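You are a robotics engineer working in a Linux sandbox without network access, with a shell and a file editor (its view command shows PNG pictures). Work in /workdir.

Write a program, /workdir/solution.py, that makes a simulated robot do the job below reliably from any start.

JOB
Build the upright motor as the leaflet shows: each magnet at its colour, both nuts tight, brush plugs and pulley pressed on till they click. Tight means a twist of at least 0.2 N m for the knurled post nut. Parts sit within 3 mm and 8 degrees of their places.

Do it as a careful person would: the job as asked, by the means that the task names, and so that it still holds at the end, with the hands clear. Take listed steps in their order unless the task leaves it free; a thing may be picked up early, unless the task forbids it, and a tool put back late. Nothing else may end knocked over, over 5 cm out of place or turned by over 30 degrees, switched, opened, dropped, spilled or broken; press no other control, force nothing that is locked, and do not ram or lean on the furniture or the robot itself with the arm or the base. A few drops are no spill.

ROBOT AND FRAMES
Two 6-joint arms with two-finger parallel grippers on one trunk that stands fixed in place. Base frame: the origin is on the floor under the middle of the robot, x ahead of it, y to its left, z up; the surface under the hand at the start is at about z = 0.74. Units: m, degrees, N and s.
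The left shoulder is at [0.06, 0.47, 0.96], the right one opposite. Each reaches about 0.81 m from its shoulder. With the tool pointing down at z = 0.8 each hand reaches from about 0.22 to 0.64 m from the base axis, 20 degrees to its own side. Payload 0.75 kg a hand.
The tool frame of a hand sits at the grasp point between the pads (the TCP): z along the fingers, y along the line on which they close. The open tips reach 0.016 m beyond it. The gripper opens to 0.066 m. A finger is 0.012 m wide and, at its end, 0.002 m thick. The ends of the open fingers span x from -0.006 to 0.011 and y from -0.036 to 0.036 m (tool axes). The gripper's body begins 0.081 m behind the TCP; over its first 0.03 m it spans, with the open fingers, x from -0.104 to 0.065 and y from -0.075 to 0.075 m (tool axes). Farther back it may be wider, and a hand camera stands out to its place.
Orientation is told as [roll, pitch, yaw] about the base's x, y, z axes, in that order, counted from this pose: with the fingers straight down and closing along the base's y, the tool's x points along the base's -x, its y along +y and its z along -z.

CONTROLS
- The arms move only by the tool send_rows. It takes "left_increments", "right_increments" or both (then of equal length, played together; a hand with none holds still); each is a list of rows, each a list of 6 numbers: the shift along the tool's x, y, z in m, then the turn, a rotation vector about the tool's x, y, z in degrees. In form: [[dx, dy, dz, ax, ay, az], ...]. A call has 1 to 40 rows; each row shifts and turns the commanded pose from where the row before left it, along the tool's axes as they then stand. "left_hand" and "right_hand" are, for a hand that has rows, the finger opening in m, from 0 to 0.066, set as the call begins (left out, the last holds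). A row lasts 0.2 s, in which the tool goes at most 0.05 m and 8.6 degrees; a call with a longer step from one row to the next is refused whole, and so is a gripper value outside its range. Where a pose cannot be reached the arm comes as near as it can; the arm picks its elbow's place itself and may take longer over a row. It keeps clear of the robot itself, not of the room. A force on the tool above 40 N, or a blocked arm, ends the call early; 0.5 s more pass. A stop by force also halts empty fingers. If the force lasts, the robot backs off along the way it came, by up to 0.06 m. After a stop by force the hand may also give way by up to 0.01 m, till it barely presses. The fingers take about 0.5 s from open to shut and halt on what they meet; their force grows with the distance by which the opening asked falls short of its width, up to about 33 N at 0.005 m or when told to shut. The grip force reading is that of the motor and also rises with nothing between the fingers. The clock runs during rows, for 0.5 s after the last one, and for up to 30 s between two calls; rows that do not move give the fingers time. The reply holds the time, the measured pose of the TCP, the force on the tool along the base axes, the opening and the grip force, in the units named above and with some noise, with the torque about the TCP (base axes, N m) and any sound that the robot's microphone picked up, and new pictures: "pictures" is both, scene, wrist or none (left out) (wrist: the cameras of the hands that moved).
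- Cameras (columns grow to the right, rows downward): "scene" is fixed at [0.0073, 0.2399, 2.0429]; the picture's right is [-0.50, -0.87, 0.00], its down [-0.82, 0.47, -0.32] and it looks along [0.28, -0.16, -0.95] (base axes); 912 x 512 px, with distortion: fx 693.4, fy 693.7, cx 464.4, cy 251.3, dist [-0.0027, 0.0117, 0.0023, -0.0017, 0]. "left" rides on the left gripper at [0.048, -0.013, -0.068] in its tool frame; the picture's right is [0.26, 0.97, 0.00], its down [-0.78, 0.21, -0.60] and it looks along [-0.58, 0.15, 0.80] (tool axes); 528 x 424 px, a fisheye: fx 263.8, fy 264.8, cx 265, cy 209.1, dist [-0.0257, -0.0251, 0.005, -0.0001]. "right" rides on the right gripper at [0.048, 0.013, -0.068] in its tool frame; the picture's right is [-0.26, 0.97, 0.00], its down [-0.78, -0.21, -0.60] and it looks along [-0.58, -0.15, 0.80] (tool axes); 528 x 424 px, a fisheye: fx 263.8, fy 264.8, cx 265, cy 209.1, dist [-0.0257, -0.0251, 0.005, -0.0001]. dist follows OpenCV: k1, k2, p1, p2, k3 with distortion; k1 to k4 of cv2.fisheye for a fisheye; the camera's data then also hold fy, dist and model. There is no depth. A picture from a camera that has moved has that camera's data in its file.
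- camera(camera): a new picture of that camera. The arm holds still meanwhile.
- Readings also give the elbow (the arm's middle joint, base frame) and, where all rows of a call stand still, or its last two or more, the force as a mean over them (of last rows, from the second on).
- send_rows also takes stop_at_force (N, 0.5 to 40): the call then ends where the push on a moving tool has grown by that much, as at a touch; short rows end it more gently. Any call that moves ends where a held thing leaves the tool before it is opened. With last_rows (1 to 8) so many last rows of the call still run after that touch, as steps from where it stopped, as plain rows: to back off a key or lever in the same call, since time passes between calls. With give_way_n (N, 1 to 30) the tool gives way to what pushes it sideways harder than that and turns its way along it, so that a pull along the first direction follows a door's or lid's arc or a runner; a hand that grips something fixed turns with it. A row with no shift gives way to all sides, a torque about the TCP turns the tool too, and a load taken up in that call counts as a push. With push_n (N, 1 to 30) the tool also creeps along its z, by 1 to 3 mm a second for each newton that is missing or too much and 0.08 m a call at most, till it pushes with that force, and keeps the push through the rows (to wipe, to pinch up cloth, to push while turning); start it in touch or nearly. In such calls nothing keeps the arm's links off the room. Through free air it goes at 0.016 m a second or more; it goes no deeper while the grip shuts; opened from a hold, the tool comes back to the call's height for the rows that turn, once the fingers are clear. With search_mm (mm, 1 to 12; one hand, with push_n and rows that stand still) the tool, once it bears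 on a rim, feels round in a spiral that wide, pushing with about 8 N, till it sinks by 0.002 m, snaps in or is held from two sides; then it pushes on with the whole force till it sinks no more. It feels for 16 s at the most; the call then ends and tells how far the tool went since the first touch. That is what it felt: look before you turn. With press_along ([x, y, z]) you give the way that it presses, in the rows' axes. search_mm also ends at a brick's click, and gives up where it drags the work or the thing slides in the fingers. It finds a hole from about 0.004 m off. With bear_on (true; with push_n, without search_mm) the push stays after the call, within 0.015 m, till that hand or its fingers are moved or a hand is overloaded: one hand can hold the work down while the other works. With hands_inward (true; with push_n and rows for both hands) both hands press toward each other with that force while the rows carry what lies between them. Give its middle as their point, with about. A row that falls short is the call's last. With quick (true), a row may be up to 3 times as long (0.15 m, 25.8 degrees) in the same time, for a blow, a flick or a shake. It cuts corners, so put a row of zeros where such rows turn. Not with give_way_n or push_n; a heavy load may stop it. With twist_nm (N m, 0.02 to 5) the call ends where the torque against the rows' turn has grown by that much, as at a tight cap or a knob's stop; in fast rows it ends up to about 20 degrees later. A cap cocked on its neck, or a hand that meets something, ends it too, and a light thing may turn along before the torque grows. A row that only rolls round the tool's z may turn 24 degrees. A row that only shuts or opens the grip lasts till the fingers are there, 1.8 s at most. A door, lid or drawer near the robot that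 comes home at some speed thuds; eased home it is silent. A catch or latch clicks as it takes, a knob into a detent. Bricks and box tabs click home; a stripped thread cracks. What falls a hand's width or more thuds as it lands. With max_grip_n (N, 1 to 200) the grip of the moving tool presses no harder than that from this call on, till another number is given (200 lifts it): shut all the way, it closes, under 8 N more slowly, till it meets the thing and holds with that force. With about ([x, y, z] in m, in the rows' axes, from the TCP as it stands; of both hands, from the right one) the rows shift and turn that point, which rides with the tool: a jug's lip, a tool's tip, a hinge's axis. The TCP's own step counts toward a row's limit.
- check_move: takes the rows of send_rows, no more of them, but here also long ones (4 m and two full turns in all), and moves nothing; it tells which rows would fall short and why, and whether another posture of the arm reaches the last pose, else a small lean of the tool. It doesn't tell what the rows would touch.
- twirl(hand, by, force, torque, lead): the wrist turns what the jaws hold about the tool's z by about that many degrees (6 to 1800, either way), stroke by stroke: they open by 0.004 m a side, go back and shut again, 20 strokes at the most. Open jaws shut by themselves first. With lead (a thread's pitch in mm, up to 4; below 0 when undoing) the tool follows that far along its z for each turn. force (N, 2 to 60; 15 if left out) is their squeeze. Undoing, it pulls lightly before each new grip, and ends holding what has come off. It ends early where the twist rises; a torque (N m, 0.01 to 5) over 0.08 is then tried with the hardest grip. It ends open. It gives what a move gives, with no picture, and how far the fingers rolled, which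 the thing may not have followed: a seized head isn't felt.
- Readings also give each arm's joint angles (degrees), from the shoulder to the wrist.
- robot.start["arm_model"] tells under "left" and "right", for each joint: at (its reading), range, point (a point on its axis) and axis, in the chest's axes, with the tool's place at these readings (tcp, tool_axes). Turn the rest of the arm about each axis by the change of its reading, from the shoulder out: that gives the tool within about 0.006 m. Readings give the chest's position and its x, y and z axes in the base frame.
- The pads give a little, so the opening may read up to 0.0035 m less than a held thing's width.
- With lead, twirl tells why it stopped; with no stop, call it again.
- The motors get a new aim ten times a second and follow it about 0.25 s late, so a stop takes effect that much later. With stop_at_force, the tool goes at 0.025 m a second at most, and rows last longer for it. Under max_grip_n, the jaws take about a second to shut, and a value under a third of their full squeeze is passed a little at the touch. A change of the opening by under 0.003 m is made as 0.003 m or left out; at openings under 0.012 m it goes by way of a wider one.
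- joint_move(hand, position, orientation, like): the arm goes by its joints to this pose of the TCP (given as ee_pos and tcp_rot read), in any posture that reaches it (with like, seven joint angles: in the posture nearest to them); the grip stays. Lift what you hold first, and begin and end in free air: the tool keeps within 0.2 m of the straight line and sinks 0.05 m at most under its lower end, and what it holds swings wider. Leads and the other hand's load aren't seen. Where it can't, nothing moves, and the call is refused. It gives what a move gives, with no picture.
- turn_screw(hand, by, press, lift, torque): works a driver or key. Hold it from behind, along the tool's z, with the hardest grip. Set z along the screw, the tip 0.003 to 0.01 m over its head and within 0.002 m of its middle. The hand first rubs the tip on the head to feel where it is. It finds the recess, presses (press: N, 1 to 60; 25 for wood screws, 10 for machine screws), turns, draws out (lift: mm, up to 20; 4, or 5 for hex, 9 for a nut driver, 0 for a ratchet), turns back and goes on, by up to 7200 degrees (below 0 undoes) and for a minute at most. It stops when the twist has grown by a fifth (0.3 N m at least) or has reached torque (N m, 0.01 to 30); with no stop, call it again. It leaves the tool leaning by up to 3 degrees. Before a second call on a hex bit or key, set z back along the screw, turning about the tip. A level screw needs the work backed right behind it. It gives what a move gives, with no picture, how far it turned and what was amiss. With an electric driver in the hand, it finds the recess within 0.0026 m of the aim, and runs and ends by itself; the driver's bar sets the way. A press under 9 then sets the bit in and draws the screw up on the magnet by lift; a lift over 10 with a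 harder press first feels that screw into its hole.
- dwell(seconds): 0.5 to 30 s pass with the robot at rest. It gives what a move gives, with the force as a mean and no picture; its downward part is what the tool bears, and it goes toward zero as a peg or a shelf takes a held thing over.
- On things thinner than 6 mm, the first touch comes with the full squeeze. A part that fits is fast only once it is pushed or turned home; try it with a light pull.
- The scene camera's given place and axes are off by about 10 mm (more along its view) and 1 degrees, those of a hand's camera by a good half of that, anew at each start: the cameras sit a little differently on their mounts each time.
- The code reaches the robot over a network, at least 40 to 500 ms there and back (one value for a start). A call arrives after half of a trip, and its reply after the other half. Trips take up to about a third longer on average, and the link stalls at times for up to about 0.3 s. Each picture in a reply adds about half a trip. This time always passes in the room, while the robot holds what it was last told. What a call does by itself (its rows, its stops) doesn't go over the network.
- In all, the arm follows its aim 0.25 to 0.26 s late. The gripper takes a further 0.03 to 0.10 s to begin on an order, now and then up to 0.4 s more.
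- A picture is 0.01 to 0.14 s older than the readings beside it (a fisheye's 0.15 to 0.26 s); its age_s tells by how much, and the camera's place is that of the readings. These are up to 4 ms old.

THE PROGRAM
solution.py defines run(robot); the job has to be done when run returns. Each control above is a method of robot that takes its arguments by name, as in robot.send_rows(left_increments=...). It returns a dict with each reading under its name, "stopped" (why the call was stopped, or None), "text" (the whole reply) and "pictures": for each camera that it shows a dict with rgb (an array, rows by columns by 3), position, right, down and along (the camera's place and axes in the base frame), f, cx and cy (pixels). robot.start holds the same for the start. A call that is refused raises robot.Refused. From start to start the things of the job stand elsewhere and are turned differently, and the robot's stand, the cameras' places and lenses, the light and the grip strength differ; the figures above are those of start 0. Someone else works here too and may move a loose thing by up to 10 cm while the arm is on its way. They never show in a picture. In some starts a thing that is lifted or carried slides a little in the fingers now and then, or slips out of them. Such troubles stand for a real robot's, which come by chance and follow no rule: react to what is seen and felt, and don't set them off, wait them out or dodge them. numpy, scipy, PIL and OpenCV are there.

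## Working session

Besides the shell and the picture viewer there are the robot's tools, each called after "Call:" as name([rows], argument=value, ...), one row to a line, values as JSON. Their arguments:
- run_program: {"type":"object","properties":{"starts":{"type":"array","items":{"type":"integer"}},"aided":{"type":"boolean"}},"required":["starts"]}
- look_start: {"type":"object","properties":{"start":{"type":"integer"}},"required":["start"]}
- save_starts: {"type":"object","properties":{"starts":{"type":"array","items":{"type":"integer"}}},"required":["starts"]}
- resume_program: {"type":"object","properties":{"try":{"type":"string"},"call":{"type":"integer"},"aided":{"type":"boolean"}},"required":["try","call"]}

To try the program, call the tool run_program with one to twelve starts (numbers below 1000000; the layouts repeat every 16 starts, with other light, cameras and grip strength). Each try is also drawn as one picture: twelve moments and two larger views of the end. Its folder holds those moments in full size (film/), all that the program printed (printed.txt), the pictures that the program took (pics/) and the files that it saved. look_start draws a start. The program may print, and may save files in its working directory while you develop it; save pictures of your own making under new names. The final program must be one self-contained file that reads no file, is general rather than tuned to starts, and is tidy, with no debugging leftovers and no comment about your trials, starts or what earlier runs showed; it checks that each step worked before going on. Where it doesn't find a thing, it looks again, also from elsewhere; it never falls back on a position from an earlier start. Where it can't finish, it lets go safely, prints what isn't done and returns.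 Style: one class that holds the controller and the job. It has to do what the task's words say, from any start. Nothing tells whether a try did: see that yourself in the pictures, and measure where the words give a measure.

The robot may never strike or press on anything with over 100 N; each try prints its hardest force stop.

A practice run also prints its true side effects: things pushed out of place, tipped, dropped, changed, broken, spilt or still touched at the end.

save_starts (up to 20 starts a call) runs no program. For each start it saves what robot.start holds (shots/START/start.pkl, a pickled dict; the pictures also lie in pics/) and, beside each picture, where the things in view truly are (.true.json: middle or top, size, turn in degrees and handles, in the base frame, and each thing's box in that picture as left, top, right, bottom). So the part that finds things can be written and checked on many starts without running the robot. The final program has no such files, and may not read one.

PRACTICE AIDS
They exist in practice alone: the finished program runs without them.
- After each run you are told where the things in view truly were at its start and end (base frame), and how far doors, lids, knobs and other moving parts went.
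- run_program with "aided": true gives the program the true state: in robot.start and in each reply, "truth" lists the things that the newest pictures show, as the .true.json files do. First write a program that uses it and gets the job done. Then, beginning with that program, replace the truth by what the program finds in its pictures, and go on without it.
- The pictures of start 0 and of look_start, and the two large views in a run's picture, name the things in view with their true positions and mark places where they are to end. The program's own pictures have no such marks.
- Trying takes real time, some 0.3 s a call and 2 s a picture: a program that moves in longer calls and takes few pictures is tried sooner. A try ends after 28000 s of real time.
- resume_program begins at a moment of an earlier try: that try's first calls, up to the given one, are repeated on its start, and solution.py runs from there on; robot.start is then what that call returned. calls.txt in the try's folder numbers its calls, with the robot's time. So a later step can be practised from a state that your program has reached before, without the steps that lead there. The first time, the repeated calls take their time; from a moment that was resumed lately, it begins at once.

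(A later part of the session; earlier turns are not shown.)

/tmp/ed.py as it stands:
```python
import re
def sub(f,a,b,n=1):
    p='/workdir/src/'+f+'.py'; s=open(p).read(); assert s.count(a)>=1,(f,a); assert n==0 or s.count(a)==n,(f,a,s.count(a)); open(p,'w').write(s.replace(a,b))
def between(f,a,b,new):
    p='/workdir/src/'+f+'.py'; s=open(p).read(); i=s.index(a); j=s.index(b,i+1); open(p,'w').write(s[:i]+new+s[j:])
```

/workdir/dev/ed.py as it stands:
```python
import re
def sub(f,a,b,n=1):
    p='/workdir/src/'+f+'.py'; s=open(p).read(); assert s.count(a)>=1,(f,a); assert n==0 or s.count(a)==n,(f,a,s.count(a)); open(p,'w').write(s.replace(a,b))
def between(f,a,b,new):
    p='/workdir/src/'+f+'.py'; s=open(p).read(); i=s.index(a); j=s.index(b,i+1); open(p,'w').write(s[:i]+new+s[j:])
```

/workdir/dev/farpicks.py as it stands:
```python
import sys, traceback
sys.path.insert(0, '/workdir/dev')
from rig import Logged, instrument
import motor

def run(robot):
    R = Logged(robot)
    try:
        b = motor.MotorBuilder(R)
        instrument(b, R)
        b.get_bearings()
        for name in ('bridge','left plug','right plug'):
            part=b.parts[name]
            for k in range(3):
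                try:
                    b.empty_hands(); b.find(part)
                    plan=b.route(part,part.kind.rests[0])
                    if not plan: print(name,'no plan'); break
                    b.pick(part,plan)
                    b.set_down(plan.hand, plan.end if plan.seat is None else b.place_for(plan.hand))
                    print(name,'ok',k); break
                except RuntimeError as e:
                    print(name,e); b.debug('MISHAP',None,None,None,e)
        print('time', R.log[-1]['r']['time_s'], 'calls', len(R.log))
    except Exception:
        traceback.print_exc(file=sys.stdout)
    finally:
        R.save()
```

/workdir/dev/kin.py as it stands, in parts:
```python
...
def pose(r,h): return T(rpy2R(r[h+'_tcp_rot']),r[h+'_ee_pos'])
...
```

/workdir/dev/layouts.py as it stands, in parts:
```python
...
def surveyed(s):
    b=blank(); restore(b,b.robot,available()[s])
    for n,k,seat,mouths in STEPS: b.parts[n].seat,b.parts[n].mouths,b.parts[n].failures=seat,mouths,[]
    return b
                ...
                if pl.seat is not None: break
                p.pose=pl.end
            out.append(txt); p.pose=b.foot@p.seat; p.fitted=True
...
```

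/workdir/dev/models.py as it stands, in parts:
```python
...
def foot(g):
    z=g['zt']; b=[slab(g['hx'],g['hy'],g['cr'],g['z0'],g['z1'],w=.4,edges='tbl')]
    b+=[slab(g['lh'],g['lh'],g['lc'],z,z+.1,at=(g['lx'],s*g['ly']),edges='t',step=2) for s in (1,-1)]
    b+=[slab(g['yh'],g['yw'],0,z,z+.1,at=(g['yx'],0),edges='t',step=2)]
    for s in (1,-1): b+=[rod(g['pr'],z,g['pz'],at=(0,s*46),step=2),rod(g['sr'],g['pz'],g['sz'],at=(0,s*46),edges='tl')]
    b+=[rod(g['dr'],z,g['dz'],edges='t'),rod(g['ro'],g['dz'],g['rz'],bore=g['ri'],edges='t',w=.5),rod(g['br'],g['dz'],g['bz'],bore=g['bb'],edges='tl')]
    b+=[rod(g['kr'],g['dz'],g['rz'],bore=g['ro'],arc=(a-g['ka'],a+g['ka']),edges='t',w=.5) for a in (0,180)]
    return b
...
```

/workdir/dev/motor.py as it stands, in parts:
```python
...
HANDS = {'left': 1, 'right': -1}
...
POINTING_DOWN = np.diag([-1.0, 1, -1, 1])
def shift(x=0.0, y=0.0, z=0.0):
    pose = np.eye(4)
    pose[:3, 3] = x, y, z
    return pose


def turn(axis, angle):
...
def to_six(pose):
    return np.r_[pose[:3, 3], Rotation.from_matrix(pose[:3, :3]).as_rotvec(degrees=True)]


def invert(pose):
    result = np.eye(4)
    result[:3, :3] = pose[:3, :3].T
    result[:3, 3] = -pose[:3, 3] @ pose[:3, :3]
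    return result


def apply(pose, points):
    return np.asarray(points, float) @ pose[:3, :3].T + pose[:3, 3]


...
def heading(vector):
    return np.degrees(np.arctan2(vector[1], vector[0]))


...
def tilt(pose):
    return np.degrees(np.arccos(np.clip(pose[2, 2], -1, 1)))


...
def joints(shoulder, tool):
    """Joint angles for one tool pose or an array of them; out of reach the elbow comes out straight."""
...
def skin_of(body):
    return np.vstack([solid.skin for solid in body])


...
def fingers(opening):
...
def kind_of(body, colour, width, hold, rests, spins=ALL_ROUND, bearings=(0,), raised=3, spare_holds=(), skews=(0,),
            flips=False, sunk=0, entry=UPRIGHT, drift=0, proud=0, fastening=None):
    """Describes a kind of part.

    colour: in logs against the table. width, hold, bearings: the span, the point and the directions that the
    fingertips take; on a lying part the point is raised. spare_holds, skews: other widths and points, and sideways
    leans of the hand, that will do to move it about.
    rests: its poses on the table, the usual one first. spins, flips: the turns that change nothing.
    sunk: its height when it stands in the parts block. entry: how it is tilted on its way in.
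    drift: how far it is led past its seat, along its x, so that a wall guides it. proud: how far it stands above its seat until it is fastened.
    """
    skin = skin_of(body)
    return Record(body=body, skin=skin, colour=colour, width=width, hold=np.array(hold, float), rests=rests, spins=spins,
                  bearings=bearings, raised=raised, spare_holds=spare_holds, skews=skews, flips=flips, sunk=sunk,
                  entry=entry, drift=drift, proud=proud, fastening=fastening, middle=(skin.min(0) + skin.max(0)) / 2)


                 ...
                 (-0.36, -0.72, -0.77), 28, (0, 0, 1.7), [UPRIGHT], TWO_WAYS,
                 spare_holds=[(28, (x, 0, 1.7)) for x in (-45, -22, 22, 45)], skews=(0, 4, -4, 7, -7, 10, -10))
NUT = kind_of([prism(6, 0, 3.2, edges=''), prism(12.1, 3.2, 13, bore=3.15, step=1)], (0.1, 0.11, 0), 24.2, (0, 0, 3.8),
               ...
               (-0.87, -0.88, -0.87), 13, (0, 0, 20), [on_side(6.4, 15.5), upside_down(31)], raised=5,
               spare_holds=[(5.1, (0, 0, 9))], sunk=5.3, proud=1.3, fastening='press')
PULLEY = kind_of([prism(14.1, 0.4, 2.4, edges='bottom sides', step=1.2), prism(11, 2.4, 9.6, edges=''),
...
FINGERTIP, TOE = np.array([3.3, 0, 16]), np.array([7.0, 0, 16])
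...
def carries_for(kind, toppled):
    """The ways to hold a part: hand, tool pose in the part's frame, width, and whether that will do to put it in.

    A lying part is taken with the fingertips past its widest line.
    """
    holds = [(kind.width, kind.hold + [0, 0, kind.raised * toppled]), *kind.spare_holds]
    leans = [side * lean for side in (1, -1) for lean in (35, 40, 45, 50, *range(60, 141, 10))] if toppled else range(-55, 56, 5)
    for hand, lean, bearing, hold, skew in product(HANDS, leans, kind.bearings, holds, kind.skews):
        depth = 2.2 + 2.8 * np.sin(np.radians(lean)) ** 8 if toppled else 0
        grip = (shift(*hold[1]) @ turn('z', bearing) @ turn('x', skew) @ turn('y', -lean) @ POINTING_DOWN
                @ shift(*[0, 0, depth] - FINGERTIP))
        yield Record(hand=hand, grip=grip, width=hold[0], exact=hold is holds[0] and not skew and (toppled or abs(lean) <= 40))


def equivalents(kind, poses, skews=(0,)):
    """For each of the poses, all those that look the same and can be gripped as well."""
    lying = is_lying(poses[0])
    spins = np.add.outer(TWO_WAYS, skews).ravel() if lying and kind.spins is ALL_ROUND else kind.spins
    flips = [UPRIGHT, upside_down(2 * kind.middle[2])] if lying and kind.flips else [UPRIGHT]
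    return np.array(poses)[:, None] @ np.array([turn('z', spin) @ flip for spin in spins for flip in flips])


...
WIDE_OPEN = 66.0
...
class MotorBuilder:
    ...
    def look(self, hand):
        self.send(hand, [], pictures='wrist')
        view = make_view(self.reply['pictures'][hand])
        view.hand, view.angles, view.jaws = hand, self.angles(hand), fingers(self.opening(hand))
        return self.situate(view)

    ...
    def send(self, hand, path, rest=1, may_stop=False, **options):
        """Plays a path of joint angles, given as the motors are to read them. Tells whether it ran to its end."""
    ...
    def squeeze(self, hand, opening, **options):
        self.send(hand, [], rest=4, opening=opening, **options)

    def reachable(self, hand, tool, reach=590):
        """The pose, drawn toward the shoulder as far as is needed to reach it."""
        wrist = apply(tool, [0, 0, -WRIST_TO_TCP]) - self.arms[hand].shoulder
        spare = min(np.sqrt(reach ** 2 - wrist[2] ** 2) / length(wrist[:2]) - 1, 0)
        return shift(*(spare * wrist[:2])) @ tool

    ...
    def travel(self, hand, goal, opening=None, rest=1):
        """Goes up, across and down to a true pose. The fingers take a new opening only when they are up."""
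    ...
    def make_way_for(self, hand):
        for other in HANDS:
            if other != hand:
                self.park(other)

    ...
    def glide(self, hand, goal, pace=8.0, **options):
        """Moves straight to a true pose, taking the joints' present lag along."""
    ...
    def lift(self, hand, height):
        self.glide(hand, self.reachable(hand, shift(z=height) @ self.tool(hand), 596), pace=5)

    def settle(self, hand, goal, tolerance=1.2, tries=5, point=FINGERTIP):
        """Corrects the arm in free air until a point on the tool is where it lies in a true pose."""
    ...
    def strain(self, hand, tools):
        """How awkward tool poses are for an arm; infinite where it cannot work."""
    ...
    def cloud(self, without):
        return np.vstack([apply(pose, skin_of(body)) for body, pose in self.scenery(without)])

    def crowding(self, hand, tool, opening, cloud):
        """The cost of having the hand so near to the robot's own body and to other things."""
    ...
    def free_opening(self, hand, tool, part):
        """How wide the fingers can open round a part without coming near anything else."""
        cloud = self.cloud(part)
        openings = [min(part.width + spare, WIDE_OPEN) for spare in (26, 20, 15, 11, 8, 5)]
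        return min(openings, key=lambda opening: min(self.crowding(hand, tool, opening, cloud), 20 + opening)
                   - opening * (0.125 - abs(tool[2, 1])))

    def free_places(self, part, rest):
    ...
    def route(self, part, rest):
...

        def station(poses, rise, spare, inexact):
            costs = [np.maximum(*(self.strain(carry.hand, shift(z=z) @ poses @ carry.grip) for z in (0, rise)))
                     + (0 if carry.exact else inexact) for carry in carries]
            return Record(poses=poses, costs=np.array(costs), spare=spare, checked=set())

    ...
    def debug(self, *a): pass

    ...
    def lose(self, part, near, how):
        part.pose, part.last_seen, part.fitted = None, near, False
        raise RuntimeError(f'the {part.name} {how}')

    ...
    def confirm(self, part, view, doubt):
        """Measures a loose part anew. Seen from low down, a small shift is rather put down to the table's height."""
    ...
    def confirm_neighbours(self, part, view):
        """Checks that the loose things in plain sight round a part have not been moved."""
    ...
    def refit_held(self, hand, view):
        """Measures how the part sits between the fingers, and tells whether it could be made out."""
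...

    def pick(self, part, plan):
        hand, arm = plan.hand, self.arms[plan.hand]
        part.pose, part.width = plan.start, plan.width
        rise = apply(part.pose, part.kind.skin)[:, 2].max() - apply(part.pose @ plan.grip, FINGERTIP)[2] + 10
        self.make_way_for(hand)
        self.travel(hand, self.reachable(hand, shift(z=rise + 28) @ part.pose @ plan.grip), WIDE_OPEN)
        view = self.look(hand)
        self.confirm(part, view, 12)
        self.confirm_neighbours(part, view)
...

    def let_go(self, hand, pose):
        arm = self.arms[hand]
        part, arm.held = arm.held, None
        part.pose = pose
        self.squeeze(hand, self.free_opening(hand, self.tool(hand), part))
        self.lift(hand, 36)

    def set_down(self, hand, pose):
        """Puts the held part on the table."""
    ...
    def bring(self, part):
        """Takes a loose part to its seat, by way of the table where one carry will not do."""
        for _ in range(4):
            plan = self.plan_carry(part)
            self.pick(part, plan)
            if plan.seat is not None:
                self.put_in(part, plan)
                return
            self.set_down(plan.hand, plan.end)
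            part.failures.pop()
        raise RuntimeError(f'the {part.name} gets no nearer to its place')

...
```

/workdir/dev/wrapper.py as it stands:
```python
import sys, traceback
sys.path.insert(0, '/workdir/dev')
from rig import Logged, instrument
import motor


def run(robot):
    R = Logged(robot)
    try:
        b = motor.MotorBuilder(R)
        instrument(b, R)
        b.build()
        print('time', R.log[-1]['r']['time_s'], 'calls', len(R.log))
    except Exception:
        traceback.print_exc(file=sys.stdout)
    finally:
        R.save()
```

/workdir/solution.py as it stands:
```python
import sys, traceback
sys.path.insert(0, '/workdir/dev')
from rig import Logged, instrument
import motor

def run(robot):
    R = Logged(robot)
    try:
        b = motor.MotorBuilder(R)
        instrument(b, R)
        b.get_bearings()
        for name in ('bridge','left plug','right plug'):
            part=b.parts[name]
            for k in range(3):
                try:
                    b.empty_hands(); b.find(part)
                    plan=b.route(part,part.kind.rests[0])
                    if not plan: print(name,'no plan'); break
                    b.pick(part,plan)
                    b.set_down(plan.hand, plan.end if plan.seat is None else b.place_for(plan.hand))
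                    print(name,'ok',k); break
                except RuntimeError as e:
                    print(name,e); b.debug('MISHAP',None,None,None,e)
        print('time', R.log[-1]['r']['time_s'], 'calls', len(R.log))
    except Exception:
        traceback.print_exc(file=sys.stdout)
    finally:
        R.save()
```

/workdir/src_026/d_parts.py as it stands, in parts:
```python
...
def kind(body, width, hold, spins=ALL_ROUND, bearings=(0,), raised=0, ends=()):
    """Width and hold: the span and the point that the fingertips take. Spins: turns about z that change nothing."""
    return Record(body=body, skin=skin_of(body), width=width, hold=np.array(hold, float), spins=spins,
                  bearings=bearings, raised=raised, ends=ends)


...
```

```bash
cd /workdir && cat dev/rig.py; cat src/a_geometry.py
```

```text
"""dev harness: logs calls, checkpoints the builder"""
import pickle, numpy as np, time, os, cv2, glob
cv2.setNumThreads(1)
np.set_printoptions(precision=2, suppress=True, linewidth=200)
class Logged:
    base=0
    def __init__(s, robot):
        s._r=robot; s.start=robot.start; s.Refused=robot.Refused; s.log=[dict(name='start',kw={},r=robot.start,tag='')]; s.tag=''
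    def __getattr__(s,name):
        def f(**kw):
            r=getattr(s._r,name)(**kw); s.log.append(dict(name=name,kw=kw,r=r,tag=s.tag)); return r
        return f
    def save(s): pickle.dump(s.log,open('log.pkl','wb'))
def truth(r,name): return [t for t in r.get('truth',[]) if name in t['name']]
def true_pose(t):
    """pose of a part (my frames) from a truth entry"""
    import motor as m
    c=np.array(t['centre'])*1e3; n=t['name']; yaw=t['yaw']; h=t['size'][2]*1e3
    if 'foot' in n or 'block' in n: yaw+=90
    if 'plug' in n and c[2]<750: return m.shift(*c)@m.turn('z',yaw)@m.turn('y',-90)@m.shift(z=-15.5)
    if 'plug' in n: h=31
    M=m.shift(*c)@m.turn('z',yaw)@m.shift(z=-h/2)
    return M@m.shift(-5.9) if 'magnet' in n else M
def layout(s):
    import json
    d={}
    for f in glob.glob(f'/workdir/shots/{s%16}/pics/*.true.json'):
        for t in json.load(open(f))['things']:
            if 'centre' in t and 'size' in t: d[(t['name'],tuple(t['centre']))]=t
    return list(d.values())
def true_poses(things,correct=np.eye(4)):
    import motor as m
    out={}
    for name in [s[0] for s in m.STEPS]+['parts block']:
        key={'ring':'yoke ring','left nut':'nut','right nut':'nut','left plug':'brush plug','right plug':'brush plug'}.get(name,name)
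        T=sorted([t for t in things if key in t['name']],key=lambda t:-t['centre'][1])
        if T: out[name]=correct@true_pose(T[-1] if 'right' in name else T[0])
    return out
def fill(b,things,correct=np.eye(4)):
    import motor as m
    for k,v in true_poses(things,correct).items(): b.parts[k].pose=v
    b.area=m.Delaunay(np.vstack([[pose[:2,3] for _,pose in b.scenery()],b.foot[:2,3]+m.lattice((100,150),(100,150))]))
def overlay(view,body,pose,others=(),out=420,half=None):
    import motor as m
    _,uv,_,_=m.visible_edges(view,body,pose,others)
    if not len(uv): uv=np.array([[264.,212]]); half=200
    c=(uv.min(0)+uv.max(0))/2; half=half or (uv.max(0)-uv.min(0)).max()/2+14; s=out/2/half
    im=cv2.warpAffine(view.lens['rgb'][:,:,::-1],np.array([[-s,0,out/2+s*c[0]],[0,-s,out/2+s*c[1]]]),(out,out),flags=cv2.INTER_CUBIC)
    im=(255*(im/255.)**.75).astype(np.uint8)
    for u in uv: cv2.circle(im,tuple(int(v) for v in (out/2-(u-c)*s)*4),3,(0,255,0),-1,cv2.LINE_8,2)
    return im
KINDS='RING RED_MAGNET BLUE_MAGNET ARMATURE COLLAR BRIDGE NUT PLUG PULLEY BLOCK'.split()
def instrument(b,R,folder='dbg'):
    os.makedirs(folder,exist_ok=True); out=open('debug.txt','a')
    def debug(tag,view,body,found,info=None):
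        n=len(R.log)-1+R.base; line=f"{n} {tag} "+(f"sup {found.support:.2f} n {found.seen:.0f} " if found is not None else '')+(' '.join(str(x if isinstance(x,(str,list,bool)) else np.round(x,2)) for x in info) if isinstance(info,tuple) else str(info))
        if tag=='DONE':
            line+=f" t={b.reply['time_s']:.0f} "+str([(t['name'][:9],(np.array(t['centre'])*1e3).round().astype(int).tolist(),t['yaw'],t.get('tilt')) for t in [t for l in R.log if l['r'].get('pictures') for t in [l['r'].get('truth',[])]][-1] if (info.split()[-1] in t['name'] or 'foot' in t['name']) and 'centre' in t and 'size' in t])
        out.write(line+'\n'); out.flush()
        if tag in('DONE','MISHAP','route'): checkpoint(b,R,f'{n:04d}')
        if view is not None:
            im=overlay(view,body,found.pose); cv2.putText(im,f'{n} {tag} {found.support:.2f}',(4,14),0,.5,(0,0,255),1); cv2.imwrite(f"{folder}/{n:04d}_{tag.replace(' ','_')}.jpg",im)
    b.debug=debug; record_cases(b,R)
def record_cases(b,R):
    os.makedirs('cases',exist_ok=True)
    def wrap(name):
        old=getattr(b,name)
        def f(*a):
            checkpoint(b,R,f"cases/{len(R.log)-1+R.base:04d}_{name}_{a[0] if isinstance(a[0],str) else getattr(a[0],'name','')}".replace(' ','-')); return old(*a)
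        setattr(b,name,f)
    for name in 'confirm refit_held refit_motor refit_host gap_under'.split(): wrap(name)
def checkpoint(b,R,name):
    d={k:v for k,v in b.__dict__.items() if k not in('robot','debug','reply') and not callable(v)}
    import sys; m=sys.modules[type(b).__module__]
    kinds={id(getattr(m,k)):k for k in KINDS}
    class P(pickle.Pickler):
        def persistent_id(s,o): return kinds.get(id(o))
    with open(f'{name}.pkl' if '/' in name else f'ck_{name}.pkl','wb') as f: P(f).dump((d,len(R.log)-1+R.base))
def restore(b,R,path):
    import motor as m
    class U(pickle.Unpickler):
        def persistent_load(s,k): return getattr(m,k.upper(),None)
    d,R.base=U(open(path,'rb')).load(); b.__dict__.update(d); b.robot=R; b.reply=R.start
    if isinstance(b.sightings,list): b.sightings={(h,*q):(s,1) for h,q,s in b.sightings}
    names=[s[0] for s in m.STEPS]; last=max([i for i,n in enumerate(names) if b.parts[n].fitted or any(a.held is b.parts[n] for a in b.arms.values())],default=-1)
    for i,n in enumerate(names+['parts block']):
        if not hasattr(b.parts[n],'done'): b.parts[n].done=i<last
        if not hasattr(b.parts[n],'failures'): b.parts[n].failures=[]
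def notes(r): return [l for l in r['text'].split('\n') if not l.startswith(('left_','right_','chest','left joints','right joints'))]
def all_truth(log):
    d={}
    for l in log:
        for t in l['r'].get('truth',[]):
            if 'centre' in t and 'size' in t: d.setdefault((t['name'],tuple(np.round(t['centre'],2))),t)
    return list(d.values())
def resume(robot,run,n):
    """builder as it stood after call n of an earlier try (held/fitted state is that of the last checkpoint)"""
    import motor as m, dims
    L=dims.log_of(run); b=dims.builder(run,n); n0=b.robot.base; R=Logged(robot); R.base=n
    for l in L[n0+1:n+1]:
        b.reply=l['r']
        for h in m.HANDS:
            if h+'_increments' in l['kw']:
                a=b.arms[h]; a.parked=False
                for row in l['kw'][h+'_increments']: a.command=a.command@m.from_six(np.array(row)*[1e3,1e3,1e3,1,1,1])
                if l['r']['stopped']: a.command=b.reading(h)
    b.robot=R; b.reply=robot.start; instrument(b,R); return b,R
def seen_truth(b,*names): return [(t['name'][:4],(np.array(t['centre'])*1e3).round().astype(int).tolist(),t['yaw']) for t in b.reply.get('truth',[]) if any(n in t['name'] for n in names) and 'centre' in t and t['centre'][2]>.77]
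"""Builds the upright motor. Lengths are in mm and angles in degrees; poses are 4 x 4 matrices."""
from functools import cache
from itertools import product
from types import SimpleNamespace as Record

import cv2
import numpy as np
from scipy.optimize import least_squares
from scipy.spatial import ConvexHull, Delaunay, KDTree
from scipy.spatial.transform import Rotation

# ------------------------------------------------------------------ poses and arm kinematics

HANDS = {'left': 1, 'right': -1}
UPPER_ARM, ELBOW_BEND = np.hypot(300, 60), np.degrees(np.arctan2(60, 300))
FOREARM, WRIST_TO_TCP = 300.0, 199.7
POINTING_DOWN = np.diag([-1.0, 1, -1, 1])


def shift(x=0.0, y=0.0, z=0.0):
    pose = np.eye(4)
    pose[:3, 3] = x, y, z
    return pose


def turn(axis, angle):
    i, j = {'x': (1, 2), 'y': (2, 0), 'z': (0, 1)}[axis]
    pose = np.eye(4)
    pose[i, i] = pose[j, j] = np.cos(np.radians(angle))
    pose[j, i] = np.sin(np.radians(angle))
    pose[i, j] = -pose[j, i]
    return pose


def from_six(six):
    """Pose from a shift and a rotation vector."""
    pose = shift(*six[:3])
    pose[:3, :3] = cv2.Rodrigues(np.radians(np.asarray(six[3:], float)))[0]
    return pose


def to_six(pose):
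    return np.r_[pose[:3, 3], Rotation.from_matrix(pose[:3, :3]).as_rotvec(degrees=True)]


def invert(pose):
    result = np.eye(4)
    result[:3, :3] = pose[:3, :3].T
    result[:3, 3] = -pose[:3, 3] @ pose[:3, :3]
    return result


def apply(pose, points):
    return np.asarray(points, float) @ pose[:3, :3].T + pose[:3, 3]


def blend(a, b, share):
    """The pose that lies a share of the straight way from a to b."""
    return a @ from_six(share * to_six(invert(a) @ b))


def length(vectors):
    return np.linalg.norm(vectors, axis=-1)


def heading(vector):
    return np.degrees(np.arctan2(vector[1], vector[0]))


def wrap(angle):
    return (angle + 180) % 360 - 180


def tilt(pose):
    return np.degrees(np.arccos(np.clip(pose[2, 2], -1, 1)))


def lattice(spans, steps):
    axes = [np.arange(-(span // step), span // step + 1) * step for span, step in zip(spans, steps)]
    return np.stack([a.ravel() for a in np.meshgrid(*axes, indexing='ij')], 1)


def forward(shoulder, q):
    """Tool pose for the joint angles waist, shoulder, elbow, forearm roll, wrist pitch, wrist roll."""
    return (shift(*shoulder) @ turn('z', q[0]) @ turn('y', q[1]) @ shift(60, 0, 300) @ turn('y', q[2] - 90)
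            @ shift(FOREARM) @ turn('x', q[3]) @ turn('y', q[4]) @ turn('x', q[5]) @ shift(WRIST_TO_TCP)
            @ turn('y', 90))


def joints(shoulder, tool):
    """Joint angles for one tool pose or an array of them; out of reach the elbow comes out straight."""
    wrist = tool[..., :3, 3] - WRIST_TO_TCP * tool[..., :3, 2] - shoulder
    waist = np.arctan2(wrist[..., 1], wrist[..., 0])
    bend = np.arccos(np.clip((length(wrist) ** 2 - UPPER_ARM ** 2 - FOREARM ** 2) / (2 * UPPER_ARM * FOREARM), -1, 1))
    rise = (np.arctan2(wrist[..., 2], length(wrist[..., :2]))
            + np.arctan2(FOREARM * np.sin(bend), UPPER_ARM + FOREARM * np.cos(bend)))
    c, s, cd, sd = np.cos(waist), np.sin(waist), np.cos(bend - rise), np.sin(bend - rise)
    forearm = np.stack([np.stack(row, -1) for row in ((c * cd, s * cd, -sd), (-s, c, 0 * c), (c * sd, s * sd, cd))], -2)
    w = forearm @ tool[..., :3, :3]
    q = np.degrees(np.stack([waist, np.pi / 2 - rise, bend, np.arctan2(w[..., 1, 2], -w[..., 2, 2]),
                             np.arccos(np.clip(w[..., 0, 2], -1, 1)), np.arctan2(w[..., 0, 1], -w[..., 0, 0])], -1))
    return q + [0, -ELBOW_BEND, ELBOW_BEND, 0, 0, 0]
```

```bash
cd /workdir && cat dev/tr.py; W=170 dev/g 036_start13 0 999 "route|held|shut|grasp|set down|MISHAP" | head -30; time ./py dev/layouts.py 12 13
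```

```text
"""tr.py RUN NAME a z: a thing's truth, call by call (only changes)"""
from dims import *
L=log_of(sys.argv[1]); last=None
for n in range(int(sys.argv[3]),min(int(sys.argv[4])+1,len(L))):
    r=L[n]['r']; now=[((np.array(t['centre'])*1e3).round().astype(int).tolist(),t['yaw'],t.get('tilt')) for t in r.get('truth',[]) if sys.argv[2] in t['name'] and 'panel' not in t['name'] and 'centre' in t]
    if now!=last: print(n,*now,'w %.1f %.1f'%(r['left_gripper_width']*1e3,r['right_gripper_width']*1e3),r.get('heard') or '')
    last=now
46 route bridge [('l', 3.9), ('l', 2.0), ('l', 0.1), ('l', 0.4)] 10.0 10.0 28
54 at grasp [-1.37 -0.09 -0.85 -0.08 0.01 0.02]
55 shut 27.8 33.7
57 held sup 0.77 n 260 [-0.08 -0.56 0. -0.12 -0.01 -0.72] loose [-0.7 -0.39 1.8] slide -0.0 False
60 held sup 0.75 n 261 [0.07 0.03 0. -0.01 -0.01 0.01] loose [-0.64 0.22 1.2] slide 0.0 False
62 set down [-0.34 0.19 -0.4 0.22 -0.06 0.12]
64 route left plug [('l', 4.5), ('l', 0.6), ('l', 3.4), ('l', 2.8)] 18.8 10.0 13
73 at grasp [0.47 -0.98 -3.16 0.34 0.01 0.16]
74 shut 11.5 32.6
76 held sup 0.68 n 92 [0.34 0.09 -0. 0.02 0. 0.04] loose [0.34 0.09 0.02] slide -0.0 False
79 held sup 0.78 n 92 [-0.06 -0.05 0. -0.02 0. -0.05] loose [-0.01 0.01 0.39] slide 0.0 False
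81 set down [0.27 -1.04 0.15 0.24 0.14 -0.21]
83 route right plug [('r', 15.7), ('r', 5.8)] 42.74 60.0 13
96 at grasp [-0.38 2.78 -1.74 -0.85 -0.11 -0.31]
97 shut 11.5 33.5
99 held sup 0.74 n 71 [1.71 0.09 1.08 0.13 -0. 0.19] loose [1.71 -0.06 2.54] slide -2.36 False
101 held sup 0.75 n 71 [-0.06 -0.03 0. 0.15 -0. 0.22] loose [-0.06 -0.09 -0.14] slide 0.0 False
106 set down [0.03 1.25 -0.81 0.04 -0.25 -0.32]
12 l25/2 l0/9>r0/4 r15/4 l25/3 r10/3 FAIL r15/3 r5/0 r31s8/16>r45/7 r0/11>l40/6 r15/1 9s
13 l5/0 l15/3 l5/3 l10/0 l10/2 l10s10/11>l10/0 l20/2 l15/1 r30/17>l50/9 r43s32/28>l50/7 l35/6 9s
real	0m18.776s
user	0m18.235s
sys	0m0.236s
```

```bash
cd /workdir && ./py dev/tr.py 036_start13 bridge 50 66; ./py dev/tr.py 036_start29 bridge 50 66; ./show 036_start13 0057_held 0060_held; W=170 dev/g 031_start12 0 999 "route.*bridge"; cat > /tmp/l12.py <<'E'
from layouts import *
b=surveyed(12)
for n,p in b.parts.items(): print(n, apply(p.pose,p.kind.middle).round(), round(heading(p.pose[:2,0])), round(tilt(p.pose)))
print(b.foot[:3,3])
E
./py /tmp/l12.py
```

```text
50 ([636, 235, 744], -106.0, 0) w 33.0 65.9 
55 ([635, 235, 744], -105.0, 0) w 27.8 65.9 
56 ([630, 237, 754], -105.0, 1) w 27.8 65.9 
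58 ([594, 260, 774], -20.0, 0) w 27.8 65.9 
59 ([595, 259, 774], -20.0, 1) w 27.8 65.9 
61 ([593, 259, 754], -20.0, 0) w 27.8 65.9 
62 ([592, 260, 744], -20.0, 1) w 27.8 65.9 
63 ([592, 261, 744], -20.0, 0) w 32.6 65.9 
50 ([636, 235, 744], -106.0, 0) w 33.1 66.0 
52 ([636, 235, 744], -105.0, 0) w 27.8 66.0 
53 ([626, 238, 750], -105.0, 3) w 27.8 66.0 
55 ([595, 258, 788], -20.0, 1) w 27.8 66.0 
56 ([594, 258, 773], -20.0, 1) w 27.8 66.0 
58 ([593, 260, 754], -20.0, 1) w 27.8 66.0 
59 ([593, 260, 745], -20.0, 1) w 27.8 66.0 
60 ([593, 260, 744], -21.0, 0) w 32.4 66.0 
199 route bridge [('r', 10.8), ('r', 4.0), ('l', 1.2), ('l', 2.6)] 45.0 45.0 28
224 route bridge [('r', 14.2), ('r', 4.0), ('l', 1.2), ('l', 2.6)] 45.0 45.0 28
246 route bridge [('r', 17.2), ('r', 4.0), ('l', 1.2), ('l', 2.6)] 45.0 45.0 28
268 route bridge [('r', 20.5), ('r', 4.0), ('l', 1.2), ('l', 2.6)] 45.0 45.0 28
290 route bridge [('r', 23.2), ('r', 4.0), ('l', 1.2), ('l', 2.6)] 45.0 45.0 28
311 route bridge [('r', 23.4), ('r', 2.9), ('l', 1.2), ('l', 2.6)] 35.0 35.0 28
331 route bridge [('l', 1.2), ('l', 2.6)] 30.0 30.04 28
ring [546. 243. 756.] 0 0
red magnet [398. 117. 759.] -14 0
blue magnet [ 320. -134.  759.] -79 0
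armature [485. 117. 789.] 0 0
collar [ 299. -211.  744.] 0 0
bridge [585.  59. 744.] 66 0
left nut [ 355. -234.  747.] 0 0
right nut [ 498. -189.  747.] 0 0
left plug [ 670. -249.  747.] 60 90
right plug [ 550. -250.  747.] 22 90
pulley [ 473. -238.  746.] 0 0
parts block [ 594. -137.  751.] 0 0
[457.74 -37.89 740.07]
```

View /workdir/v/a.png

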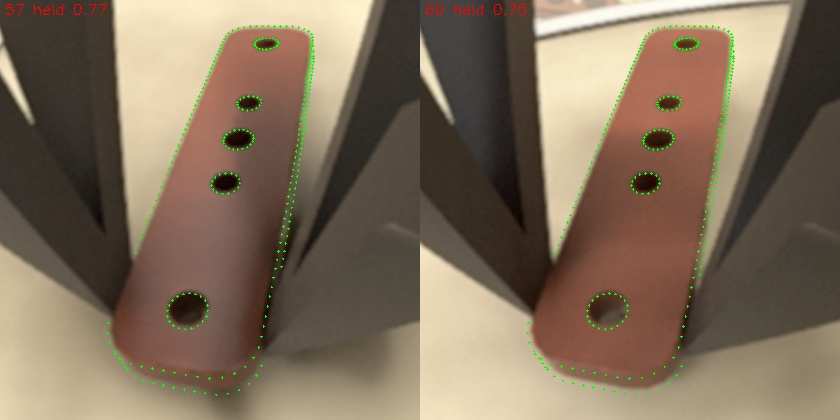

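```bash
cd /workdir && cat > /tmp/e.py <<'E'
from ed import *
sub('d_parts',"""    fingertips take; on a lying part the point is raised. spare_holds, skews: other widths and points, and sideways
    leans of the hand, that will do to move it about.""","""    fingertips take; on a lying part the point is raised. spare_holds: other widths and points that will do to move it
    about, each with the angle by which it swings round as the fingers shut. skews: sideways leans of the hand for that.""")
sub('d_parts',"spare_holds=[(28, (x, 0, 1.7)) for x in (-45, -22, 22, 45)], skews=(0, 4, -4, 7, -7, 10, -10))",
 "spare_holds=[(28, (x, 0, 1.7), swing) for x, swing in ((22, 0), (45, 0), (48, 10), (48, -10))],\n                 skews=(0, 4, -4, 7, -7, 10, -10))")
sub('d_parts',"spare_holds=[(5.1, (0, 0, 9))]","spare_holds=[(5.1, (0, 0, 9), 0)]")
between('d_parts',"    holds = [(kind.width","\n\ndef equivalents","""    holds = [(kind.width, kind.hold + [0, 0, kind.raised * toppled], 0), *kind.spare_holds]
    leans = [side * lean for side in (1, -1) for lean in (35, 40, 45, 50, *range(60, 141, 10))] if toppled else range(-55, 56, 5)
    for hand, lean, bearing, hold, skew in product(HANDS, leans, kind.bearings, holds, kind.skews):
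        width, at, swing = hold[0], shift(*hold[1]), hold[2]
        depth = 2.2 + 2.8 * np.sin(np.radians(lean)) ** 8 if toppled else 0
        grip = at @ turn('z', bearing + swing) @ turn('x', skew) @ turn('y', -lean) @ POINTING_DOWN @ shift(*[0, 0, depth] - FINGERTIP)
        yield Record(hand=hand, grip=grip, width=width, swing=at @ turn('z', swing) @ invert(at), clumsy=1 + abs(swing) / 3,
                     exact=hold is holds[0] and not skew and (toppled or abs(lean) <= 40))
""")
sub('e_control',"""        def station(poses, rise, spare, inexact):
            costs = [np.maximum(*(self.strain(carry.hand, shift(z=z) @ poses @ carry.grip) for z in (0, rise)))
                     + (0 if carry.exact else inexact) for carry in carries]""","""        def station(poses, rise, spare, inexact):
            costs = [np.maximum(*(self.strain(carry.hand, shift(z=z) @ poses @ carry.grip) for z in (0, rise)))
                     + (0 if carry.exact else inexact * carry.clumsy) for carry in carries]""")
sub('e_control',"""        openings = [min(part.width + spare, WIDE_OPEN) for spare in (26, 20, 15, 11, 8, 5)]
        return min(openings, key=lambda opening: min(self.crowding(hand, tool, opening, cloud), 20 + opening)
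                   - opening * (0.125 - abs(tool[2, 1])))
""","""        slope = abs(tool[2, 1]) * (apply(tool, FINGERTIP)[2] < self.table + 12)

        def cost(opening):
            lopsided = max((opening + part.width) / 2 * slope - 4.5, 0)
            return min(self.crowding(hand, tool, opening, cloud), 20 + opening) + lopsided ** 2 - opening / 8

        return min((min(part.width + spare, WIDE_OPEN) for spare in (26, 20, 15, 11, 8, 5)), key=cost)
""")
sub('e_control',"""        self.send(hand, [], rest=4, opening=opening, **options)""","""        return self.send(hand, [], rest=4, opening=opening, **options)""")
between('g_handling',"    def pick(","    def let_go",'''    def reach_for(self, part, plan):
        """Brings the open fingers down on either side of a loose part, measuring it on the way."""
        hand, across = plan.hand, (part.pose @ plan.grip)[:3, 1]
        rise = apply(part.pose, part.kind.skin)[:, 2].max() - apply(part.pose @ plan.grip, FINGERTIP)[2] + 10
        above = shift(*rise * ([0, 0, 1] - across[2] * across) / (1 - across[2] ** 2))
        self.make_way_for(hand)
        self.travel(hand, self.reachable(hand, shift(z=28) @ above @ part.pose @ plan.grip), WIDE_OPEN)
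        view = self.look(hand)
        self.confirm(part, view, 12)
        self.confirm_neighbours(part, view)
        part.failures.append(plan)  # until it has come off
        goal = part.pose @ plan.grip
        self.glide(hand, above @ goal, opening=self.free_opening(hand, goal, part))
        self.settle(hand, above @ goal, 2.0)
        self.confirm(part, self.look(hand), 4)
        goal = part.pose @ plan.grip
        sunk = self.table + 0.6 - apply(goal, skin_of(fingers(self.opening(hand))))[:, 2].min()
        goal[2, 3] += max(sunk, 0)
        self.glide(hand, goal, pace=4)
        self.settle(hand, goal, 2.0, 2)
        self.debug('at grasp', None, None, None, (to_six(invert(goal) @ self.tool(hand)), self.tool(hand)[2, 3] - goal[2, 3], sunk, self.opening(hand), self.reply[hand + '_wrist_force']))
        if self.tool(hand)[2, 3] > goal[2, 3] + 3.5:
            self.lift(hand, 30)
            self.lose(part, part.pose, 'is in the way of the fingers')
        if sunk > 0 and abs(across[2]) > 0.06:  # of two fingers at unlike heights, the lower one is to feel the table
            self.glide(hand, shift(z=-3) @ self.tool(hand))
            self.debug('felt', None, None, None, (self.tool(hand)[2, 3] - goal[2, 3], self.reply[hand + '_wrist_force']))

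    def pick(self, part, plan):
        hand, arm = plan.hand, self.arms[plan.hand]
        part.pose, part.width = plan.start, plan.width
        self.reach_for(part, plan)
        opening, tool = self.opening(hand), self.tool(hand)
        if self.squeeze(hand, 0, max_grip_n=200, may_stop=True):
            tool = self.tool(hand)
        self.debug('shut', None, None, None, (self.opening(hand), self.reply[hand + '_finger_force'], self.reply[hand + '_wrist_force']))
        if abs(self.opening(hand) + 1 - part.width) > min(4, part.width / 2 + 0.5):
            self.squeeze(hand, opening, may_stop=True)
            self.lose(part, part.pose, 'was not gripped well')
        grip = invert(part.pose) @ tool
        part.grip = invert(plan.swing) @ grip @ shift(y=(invert(grip) @ plan.grip)[1, 3])
        part.home, part.pose, arm.held = part.pose @ plan.swing, None, part
        part.struck, part.illusion = False, 0.0
        self.lift(hand, 30)
        self.refit_held(hand, self.look(hand))

''')
sub('g_handling',"self.set_down(plan.hand, plan.end)","self.set_down(plan.hand, plan.end @ plan.swing)")
E
./py /tmp/e.py && ./build && sed -i 's/b.set_down(plan.hand, plan.end if/b.set_down(plan.hand, plan.end @ plan.swing if/' dev/farpicks.py && sed -i "s/+(f\"w{pl.width:.0f}\"/+('y' if pl.clumsy>1 else '')+(f\"w{pl.width:.0f}\"/; s/p.pose=pl.end$/p.pose=pl.end@pl.swing/" dev/layouts.py && time ./py dev/layouts.py
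```

```text
0 l0/0 l10/2 l15/2 r20/2 r20/4 l5/0 l5/0 r10/1 r45/7 l30/10 r20/2 6s
1 l20/2 l5/13>r15/8 l20/7 l30/5 r25/5 r25/5 r35/6 r15/2 r43s16/11 r52s16/11 r25/2 6s
2 l5/0 l5/3 l10/2 l30/5 l0/0 l0/0 l0/0 l15/2 l13s8w5/18>l50/8 r46s8/10 r5/5>l0/0 7s
3 l5/0 l30/7 l0/3 l10/0 l10/2 l10/2 l20/3 l15/2 r21s8w5/16>r45/7 r10/13>l40/7 r30/4 7s
4 l5/0 l10/3 l10/2 l0/0 l15/2 l20/2 l10/1 l5/0 r46s8/13 r19s16/16>l40/7 l20/2 9s
5 l5/0 l15/2 l5/3 l5/0 l25/5 l10/1 l10/1 r20/3 r10/13>r40/7 r50/8 r35/4 7s
6 l5/0 l10/5 l5/3 r10/0 l15/2 l10/0 l10/1 r0/0 r46s8/8 r46s8/10 r10/1 6s
8 l15/1 l0/7>r10/2 r25/4 r5/0 r0/1 l20/2 r10/2 r0/0 l13s8/13>r40/6 r50s8/10 r5/0 7s
9 r15/1 l10/8>r10/2 r10/3 r0/0 r0/1 l35/9 r5/1 r0/0 r16s16/14>r45/7 r50/8 r0/0 7s
10 l20/1 l15/3 l5/4 r10/1 l10/2 l10/1 l20/2 r5/0 r21s8/14>r45/7 r10/13>l40/7 r15/1 8s
11 l25/3 l15/3 l5/3 l10/0 l5/2 l5/1 l0/0 r20/3 r13s8/13>r45/7 r50s8/10 l10/0 6s
12 l25/2 l0/9>r0/4 r15/4 l25/3 r10/3 FAIL r15/3 r5/0 r31s8/16>r45/7 r0/11>l40/6 r15/1 9s
13 l5/0 l15/3 l5/3 l10/0 l10/2 l10s10/12>l10/1 l20/2 l15/1 r30/17>l50/9 r43s32/28>l50/7 l35/6 9s
real	1m34.148s
user	1m33.070s
sys	0m0.309s
```

```bash
cd /workdir && cat > /tmp/l12.py <<'E'
from layouts import *
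b=surveyed(12)
for p in list(b.parts.values())[:5]: p.pose=b.foot@p.seat; p.fitted=True
p=b.parts['bridge']; cloud=b.cloud(p); out=[]
for hand in HANDS:
 for x in (-52,-48,-45,-35,-22,0,22,45,48,52):
  for sw in (-20,-15,-10,-5,0,5,10,15,20):
   best=None
   for sk in (0,4,-4,7,-7,10,-10):
    for spin in (0,180):
     for lean in range(-55,56,5):
      tool=p.pose@shift(x,0,1.7)@turn('z',spin+sw)@turn('x',sk)@turn('y',-lean)@POINTING_DOWN@shift(*-FINGERTIP)
      s=max(b.strain(hand,tool),b.strain(hand,shift(z=40)@tool))
      if s<np.inf:
        c=b.crowding(hand,tool,36,cloud); r=(round(float(s+min(c,100)),1),round(float(s),1),sk,spin,lean,joints(b.arms[hand].shoulder,tool).round().tolist())
        if not best or r<best: best=r
   if best and best[0]<60: print(hand,x,sw,best)
E
./py /tmp/l12.py
```

```text
left -48 20 (8.0, 8.0, -10, 0, -40, [-33.0, 68.0, 44.0, -43.0, 48.0, -90.0])
left -45 20 (7.8, 7.8, -10, 0, -40, [-32.0, 68.0, 44.0, -43.0, 48.0, -90.0])
left -35 20 (7.2, 7.2, -10, 0, -40, [-31.0, 68.0, 45.0, -44.0, 48.0, -89.0])
left -22 20 (6.5, 6.5, -10, 0, -40, [-30.0, 67.0, 46.0, -44.0, 49.0, -87.0])
left 0 20 (5.6, 5.6, -10, 0, -35, [-29.0, 67.0, 45.0, -37.0, 50.0, -92.0])
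left 22 20 (5.1, 5.1, -10, 0, -35, [-27.0, 66.0, 46.0, -38.0, 51.0, -90.0])
left 45 20 (4.9, 4.9, -10, 0, -35, [-25.0, 66.0, 46.0, -38.0, 52.0, -87.0])
left 48 20 (4.8, 4.8, -10, 0, -30, [-26.0, 66.0, 44.0, -31.0, 53.0, -94.0])
left 52 20 (4.8, 4.8, -10, 0, -30, [-26.0, 66.0, 44.0, -31.0, 53.0, -93.0])
right -52 -10 (6.4, 5.1, 4, 0, 35, [40.0, 67.0, 42.0, 20.0, 39.0, -26.0])
right -52 -5 (11.4, 7.0, 10, 0, 40, [37.0, 68.0, 44.0, 37.0, 39.0, -43.0])
right -48 -10 (6.6, 4.4, 7, 0, 40, [39.0, 66.0, 47.0, 30.0, 32.0, -35.0])
right -48 -5 (10.6, 6.4, 7, 0, 40, [38.0, 68.0, 44.0, 34.0, 37.0, -42.0])
right -45 -10 (6.9, 5.2, 7, 0, 40, [39.0, 67.0, 46.0, 30.0, 33.0, -34.0])
right -45 -5 (11.0, 5.7, 4, 0, 40, [39.0, 67.0, 44.0, 30.0, 35.0, -40.0])
right -35 -10 (10.2, 7.5, 10, 0, 45, [39.0, 68.0, 47.0, 41.0, 29.0, -43.0])
```

```bash
cd /workdir && cat > /tmp/e.py <<'E'
from ed import *
sub('d_parts',"spare_holds=[(28, (x, 0, 1.7), swing) for x, swing in ((22, 0), (45, 0), (48, 10), (48, -10))],\n                 skews=",
 "spare_holds=[(28, (side * x, 0, 1.7), swing) for side in (1, -1) for x, swing in ((22, 0), (45, 0), (48, 10), (48, -10))],\n                 skews=")
E
./py /tmp/e.py && ./build && time ./py dev/layouts.py 12 13 9; /usr/bin/time -v ./py dev/fake.py 6 2>&1 | grep -E "built|Not|Max|Error|error|time" | head; cat dev/randplans.py
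```

```text
12 l25/2 l0/9>r0/4 r15/4 l25/3 r10/3 r41s7y/27>l30/4 r15/3 r5/0 r31s8/16>r45/7 r0/11>l40/6 r15/1 20s
13 l5/0 l15/3 l5/3 l10/0 l10/2 l10s10/11>l10/0 l20/2 l15/1 r30/17>l50/9 r43s32/28>l50/7 l35/6 13s
9 r15/1 l10/8>r10/2 r10/3 r0/0 r0/1 l35/9 r5/1 r0/0 r16s16/14>r45/7 r50/8 r0/0 9s
bash: line 307: /usr/bin/time: No such file or directory
"""randplans.py SEED N: planner on shuffled layouts"""
from dims import *
import collections
rng=np.random.default_rng(int(sys.argv[1])); LAY=[layout(s) for s in range(16)]; stat=collections.defaultdict(list)
FT=[true_pose([t for t in T if 'foot' in t['name']][0]) for T in LAY]; PO=[true_poses(T) for T in LAY]
for it in range(int(sys.argv[2])):
    s=rng.integers(16); b=blank(); b.foot=shift(*rng.uniform(-9,9,2))@FT[s]; last=[]
    b.debug=lambda *a: last.append(sum(c for _,c in a[4][1])+5*(len(a[4][1])/2-1))
    b.parts['parts block'].pose=shift(*b.foot[:2,3]+(135,-100),740)
    for p in list(b.parts.values())[:11]:
        while True:
            k=rng.integers(16)
            if p.name not in PO[k] or PO[k][p.name][2,3]>750: continue
            mid=apply(PO[k][p.name],p.kind.middle)[:2]-FT[k][:2,3]+b.foot[:2,3]+rng.normal(0,20,2)
            pose=shift(*mid,740)@turn('z',rng.uniform(0,360))@p.kind.rests[0]
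            if 235<mid[0]<670 and abs(mid[1])<390 and min(length(mid-a.shoulder[:2]) for a in b.arms.values())<690 and KDTree(b.cloud(p)[:,:2]).query(apply(pose,p.kind.skin)[:,:2])[0].min()>25: break
        p.pose=pose
    b.area=Delaunay(np.vstack([[pose[:2,3] for _,pose in b.scenery()],b.foot[:2,3]+lattice((100,150),(100,150))])); t0=time.time()
    for p in list(b.parts.values())[:11]:
        where=(apply(p.pose,p.kind.middle)[:2].round(),round(heading(p.pose[:2,2 if is_lying(p.pose) else 0])),b.foot[:2,3].round()); n=0
        for k in range(4):
            try: pl=b.plan_carry(p)
            except RuntimeError: n=9; print('FAIL',it,p.name,k,*where,flush=True); break
            n+=1
            if pl.seat is not None: break
            p.pose=pl.end
        stat[p.name].append(n); p.pose=b.foot@p.seat; p.fitted=True
for k,v in stat.items(): print(k,np.bincount(v,minlength=4)[1:])
real	0m42.053s
user	0m41.164s
sys	0m0.335s
```

```bash
cd /workdir && time ./py dev/fake.py 6 2>&1 | tail -5; cp dev/farpicks.py solution.py
```

```text
The motor is built.
time 948.400000000002 calls 385
calls 384 time 948 /tmp/tmp3lhkmsp2
real	0m13.272s
user	0m12.737s
sys	0m0.327s
```

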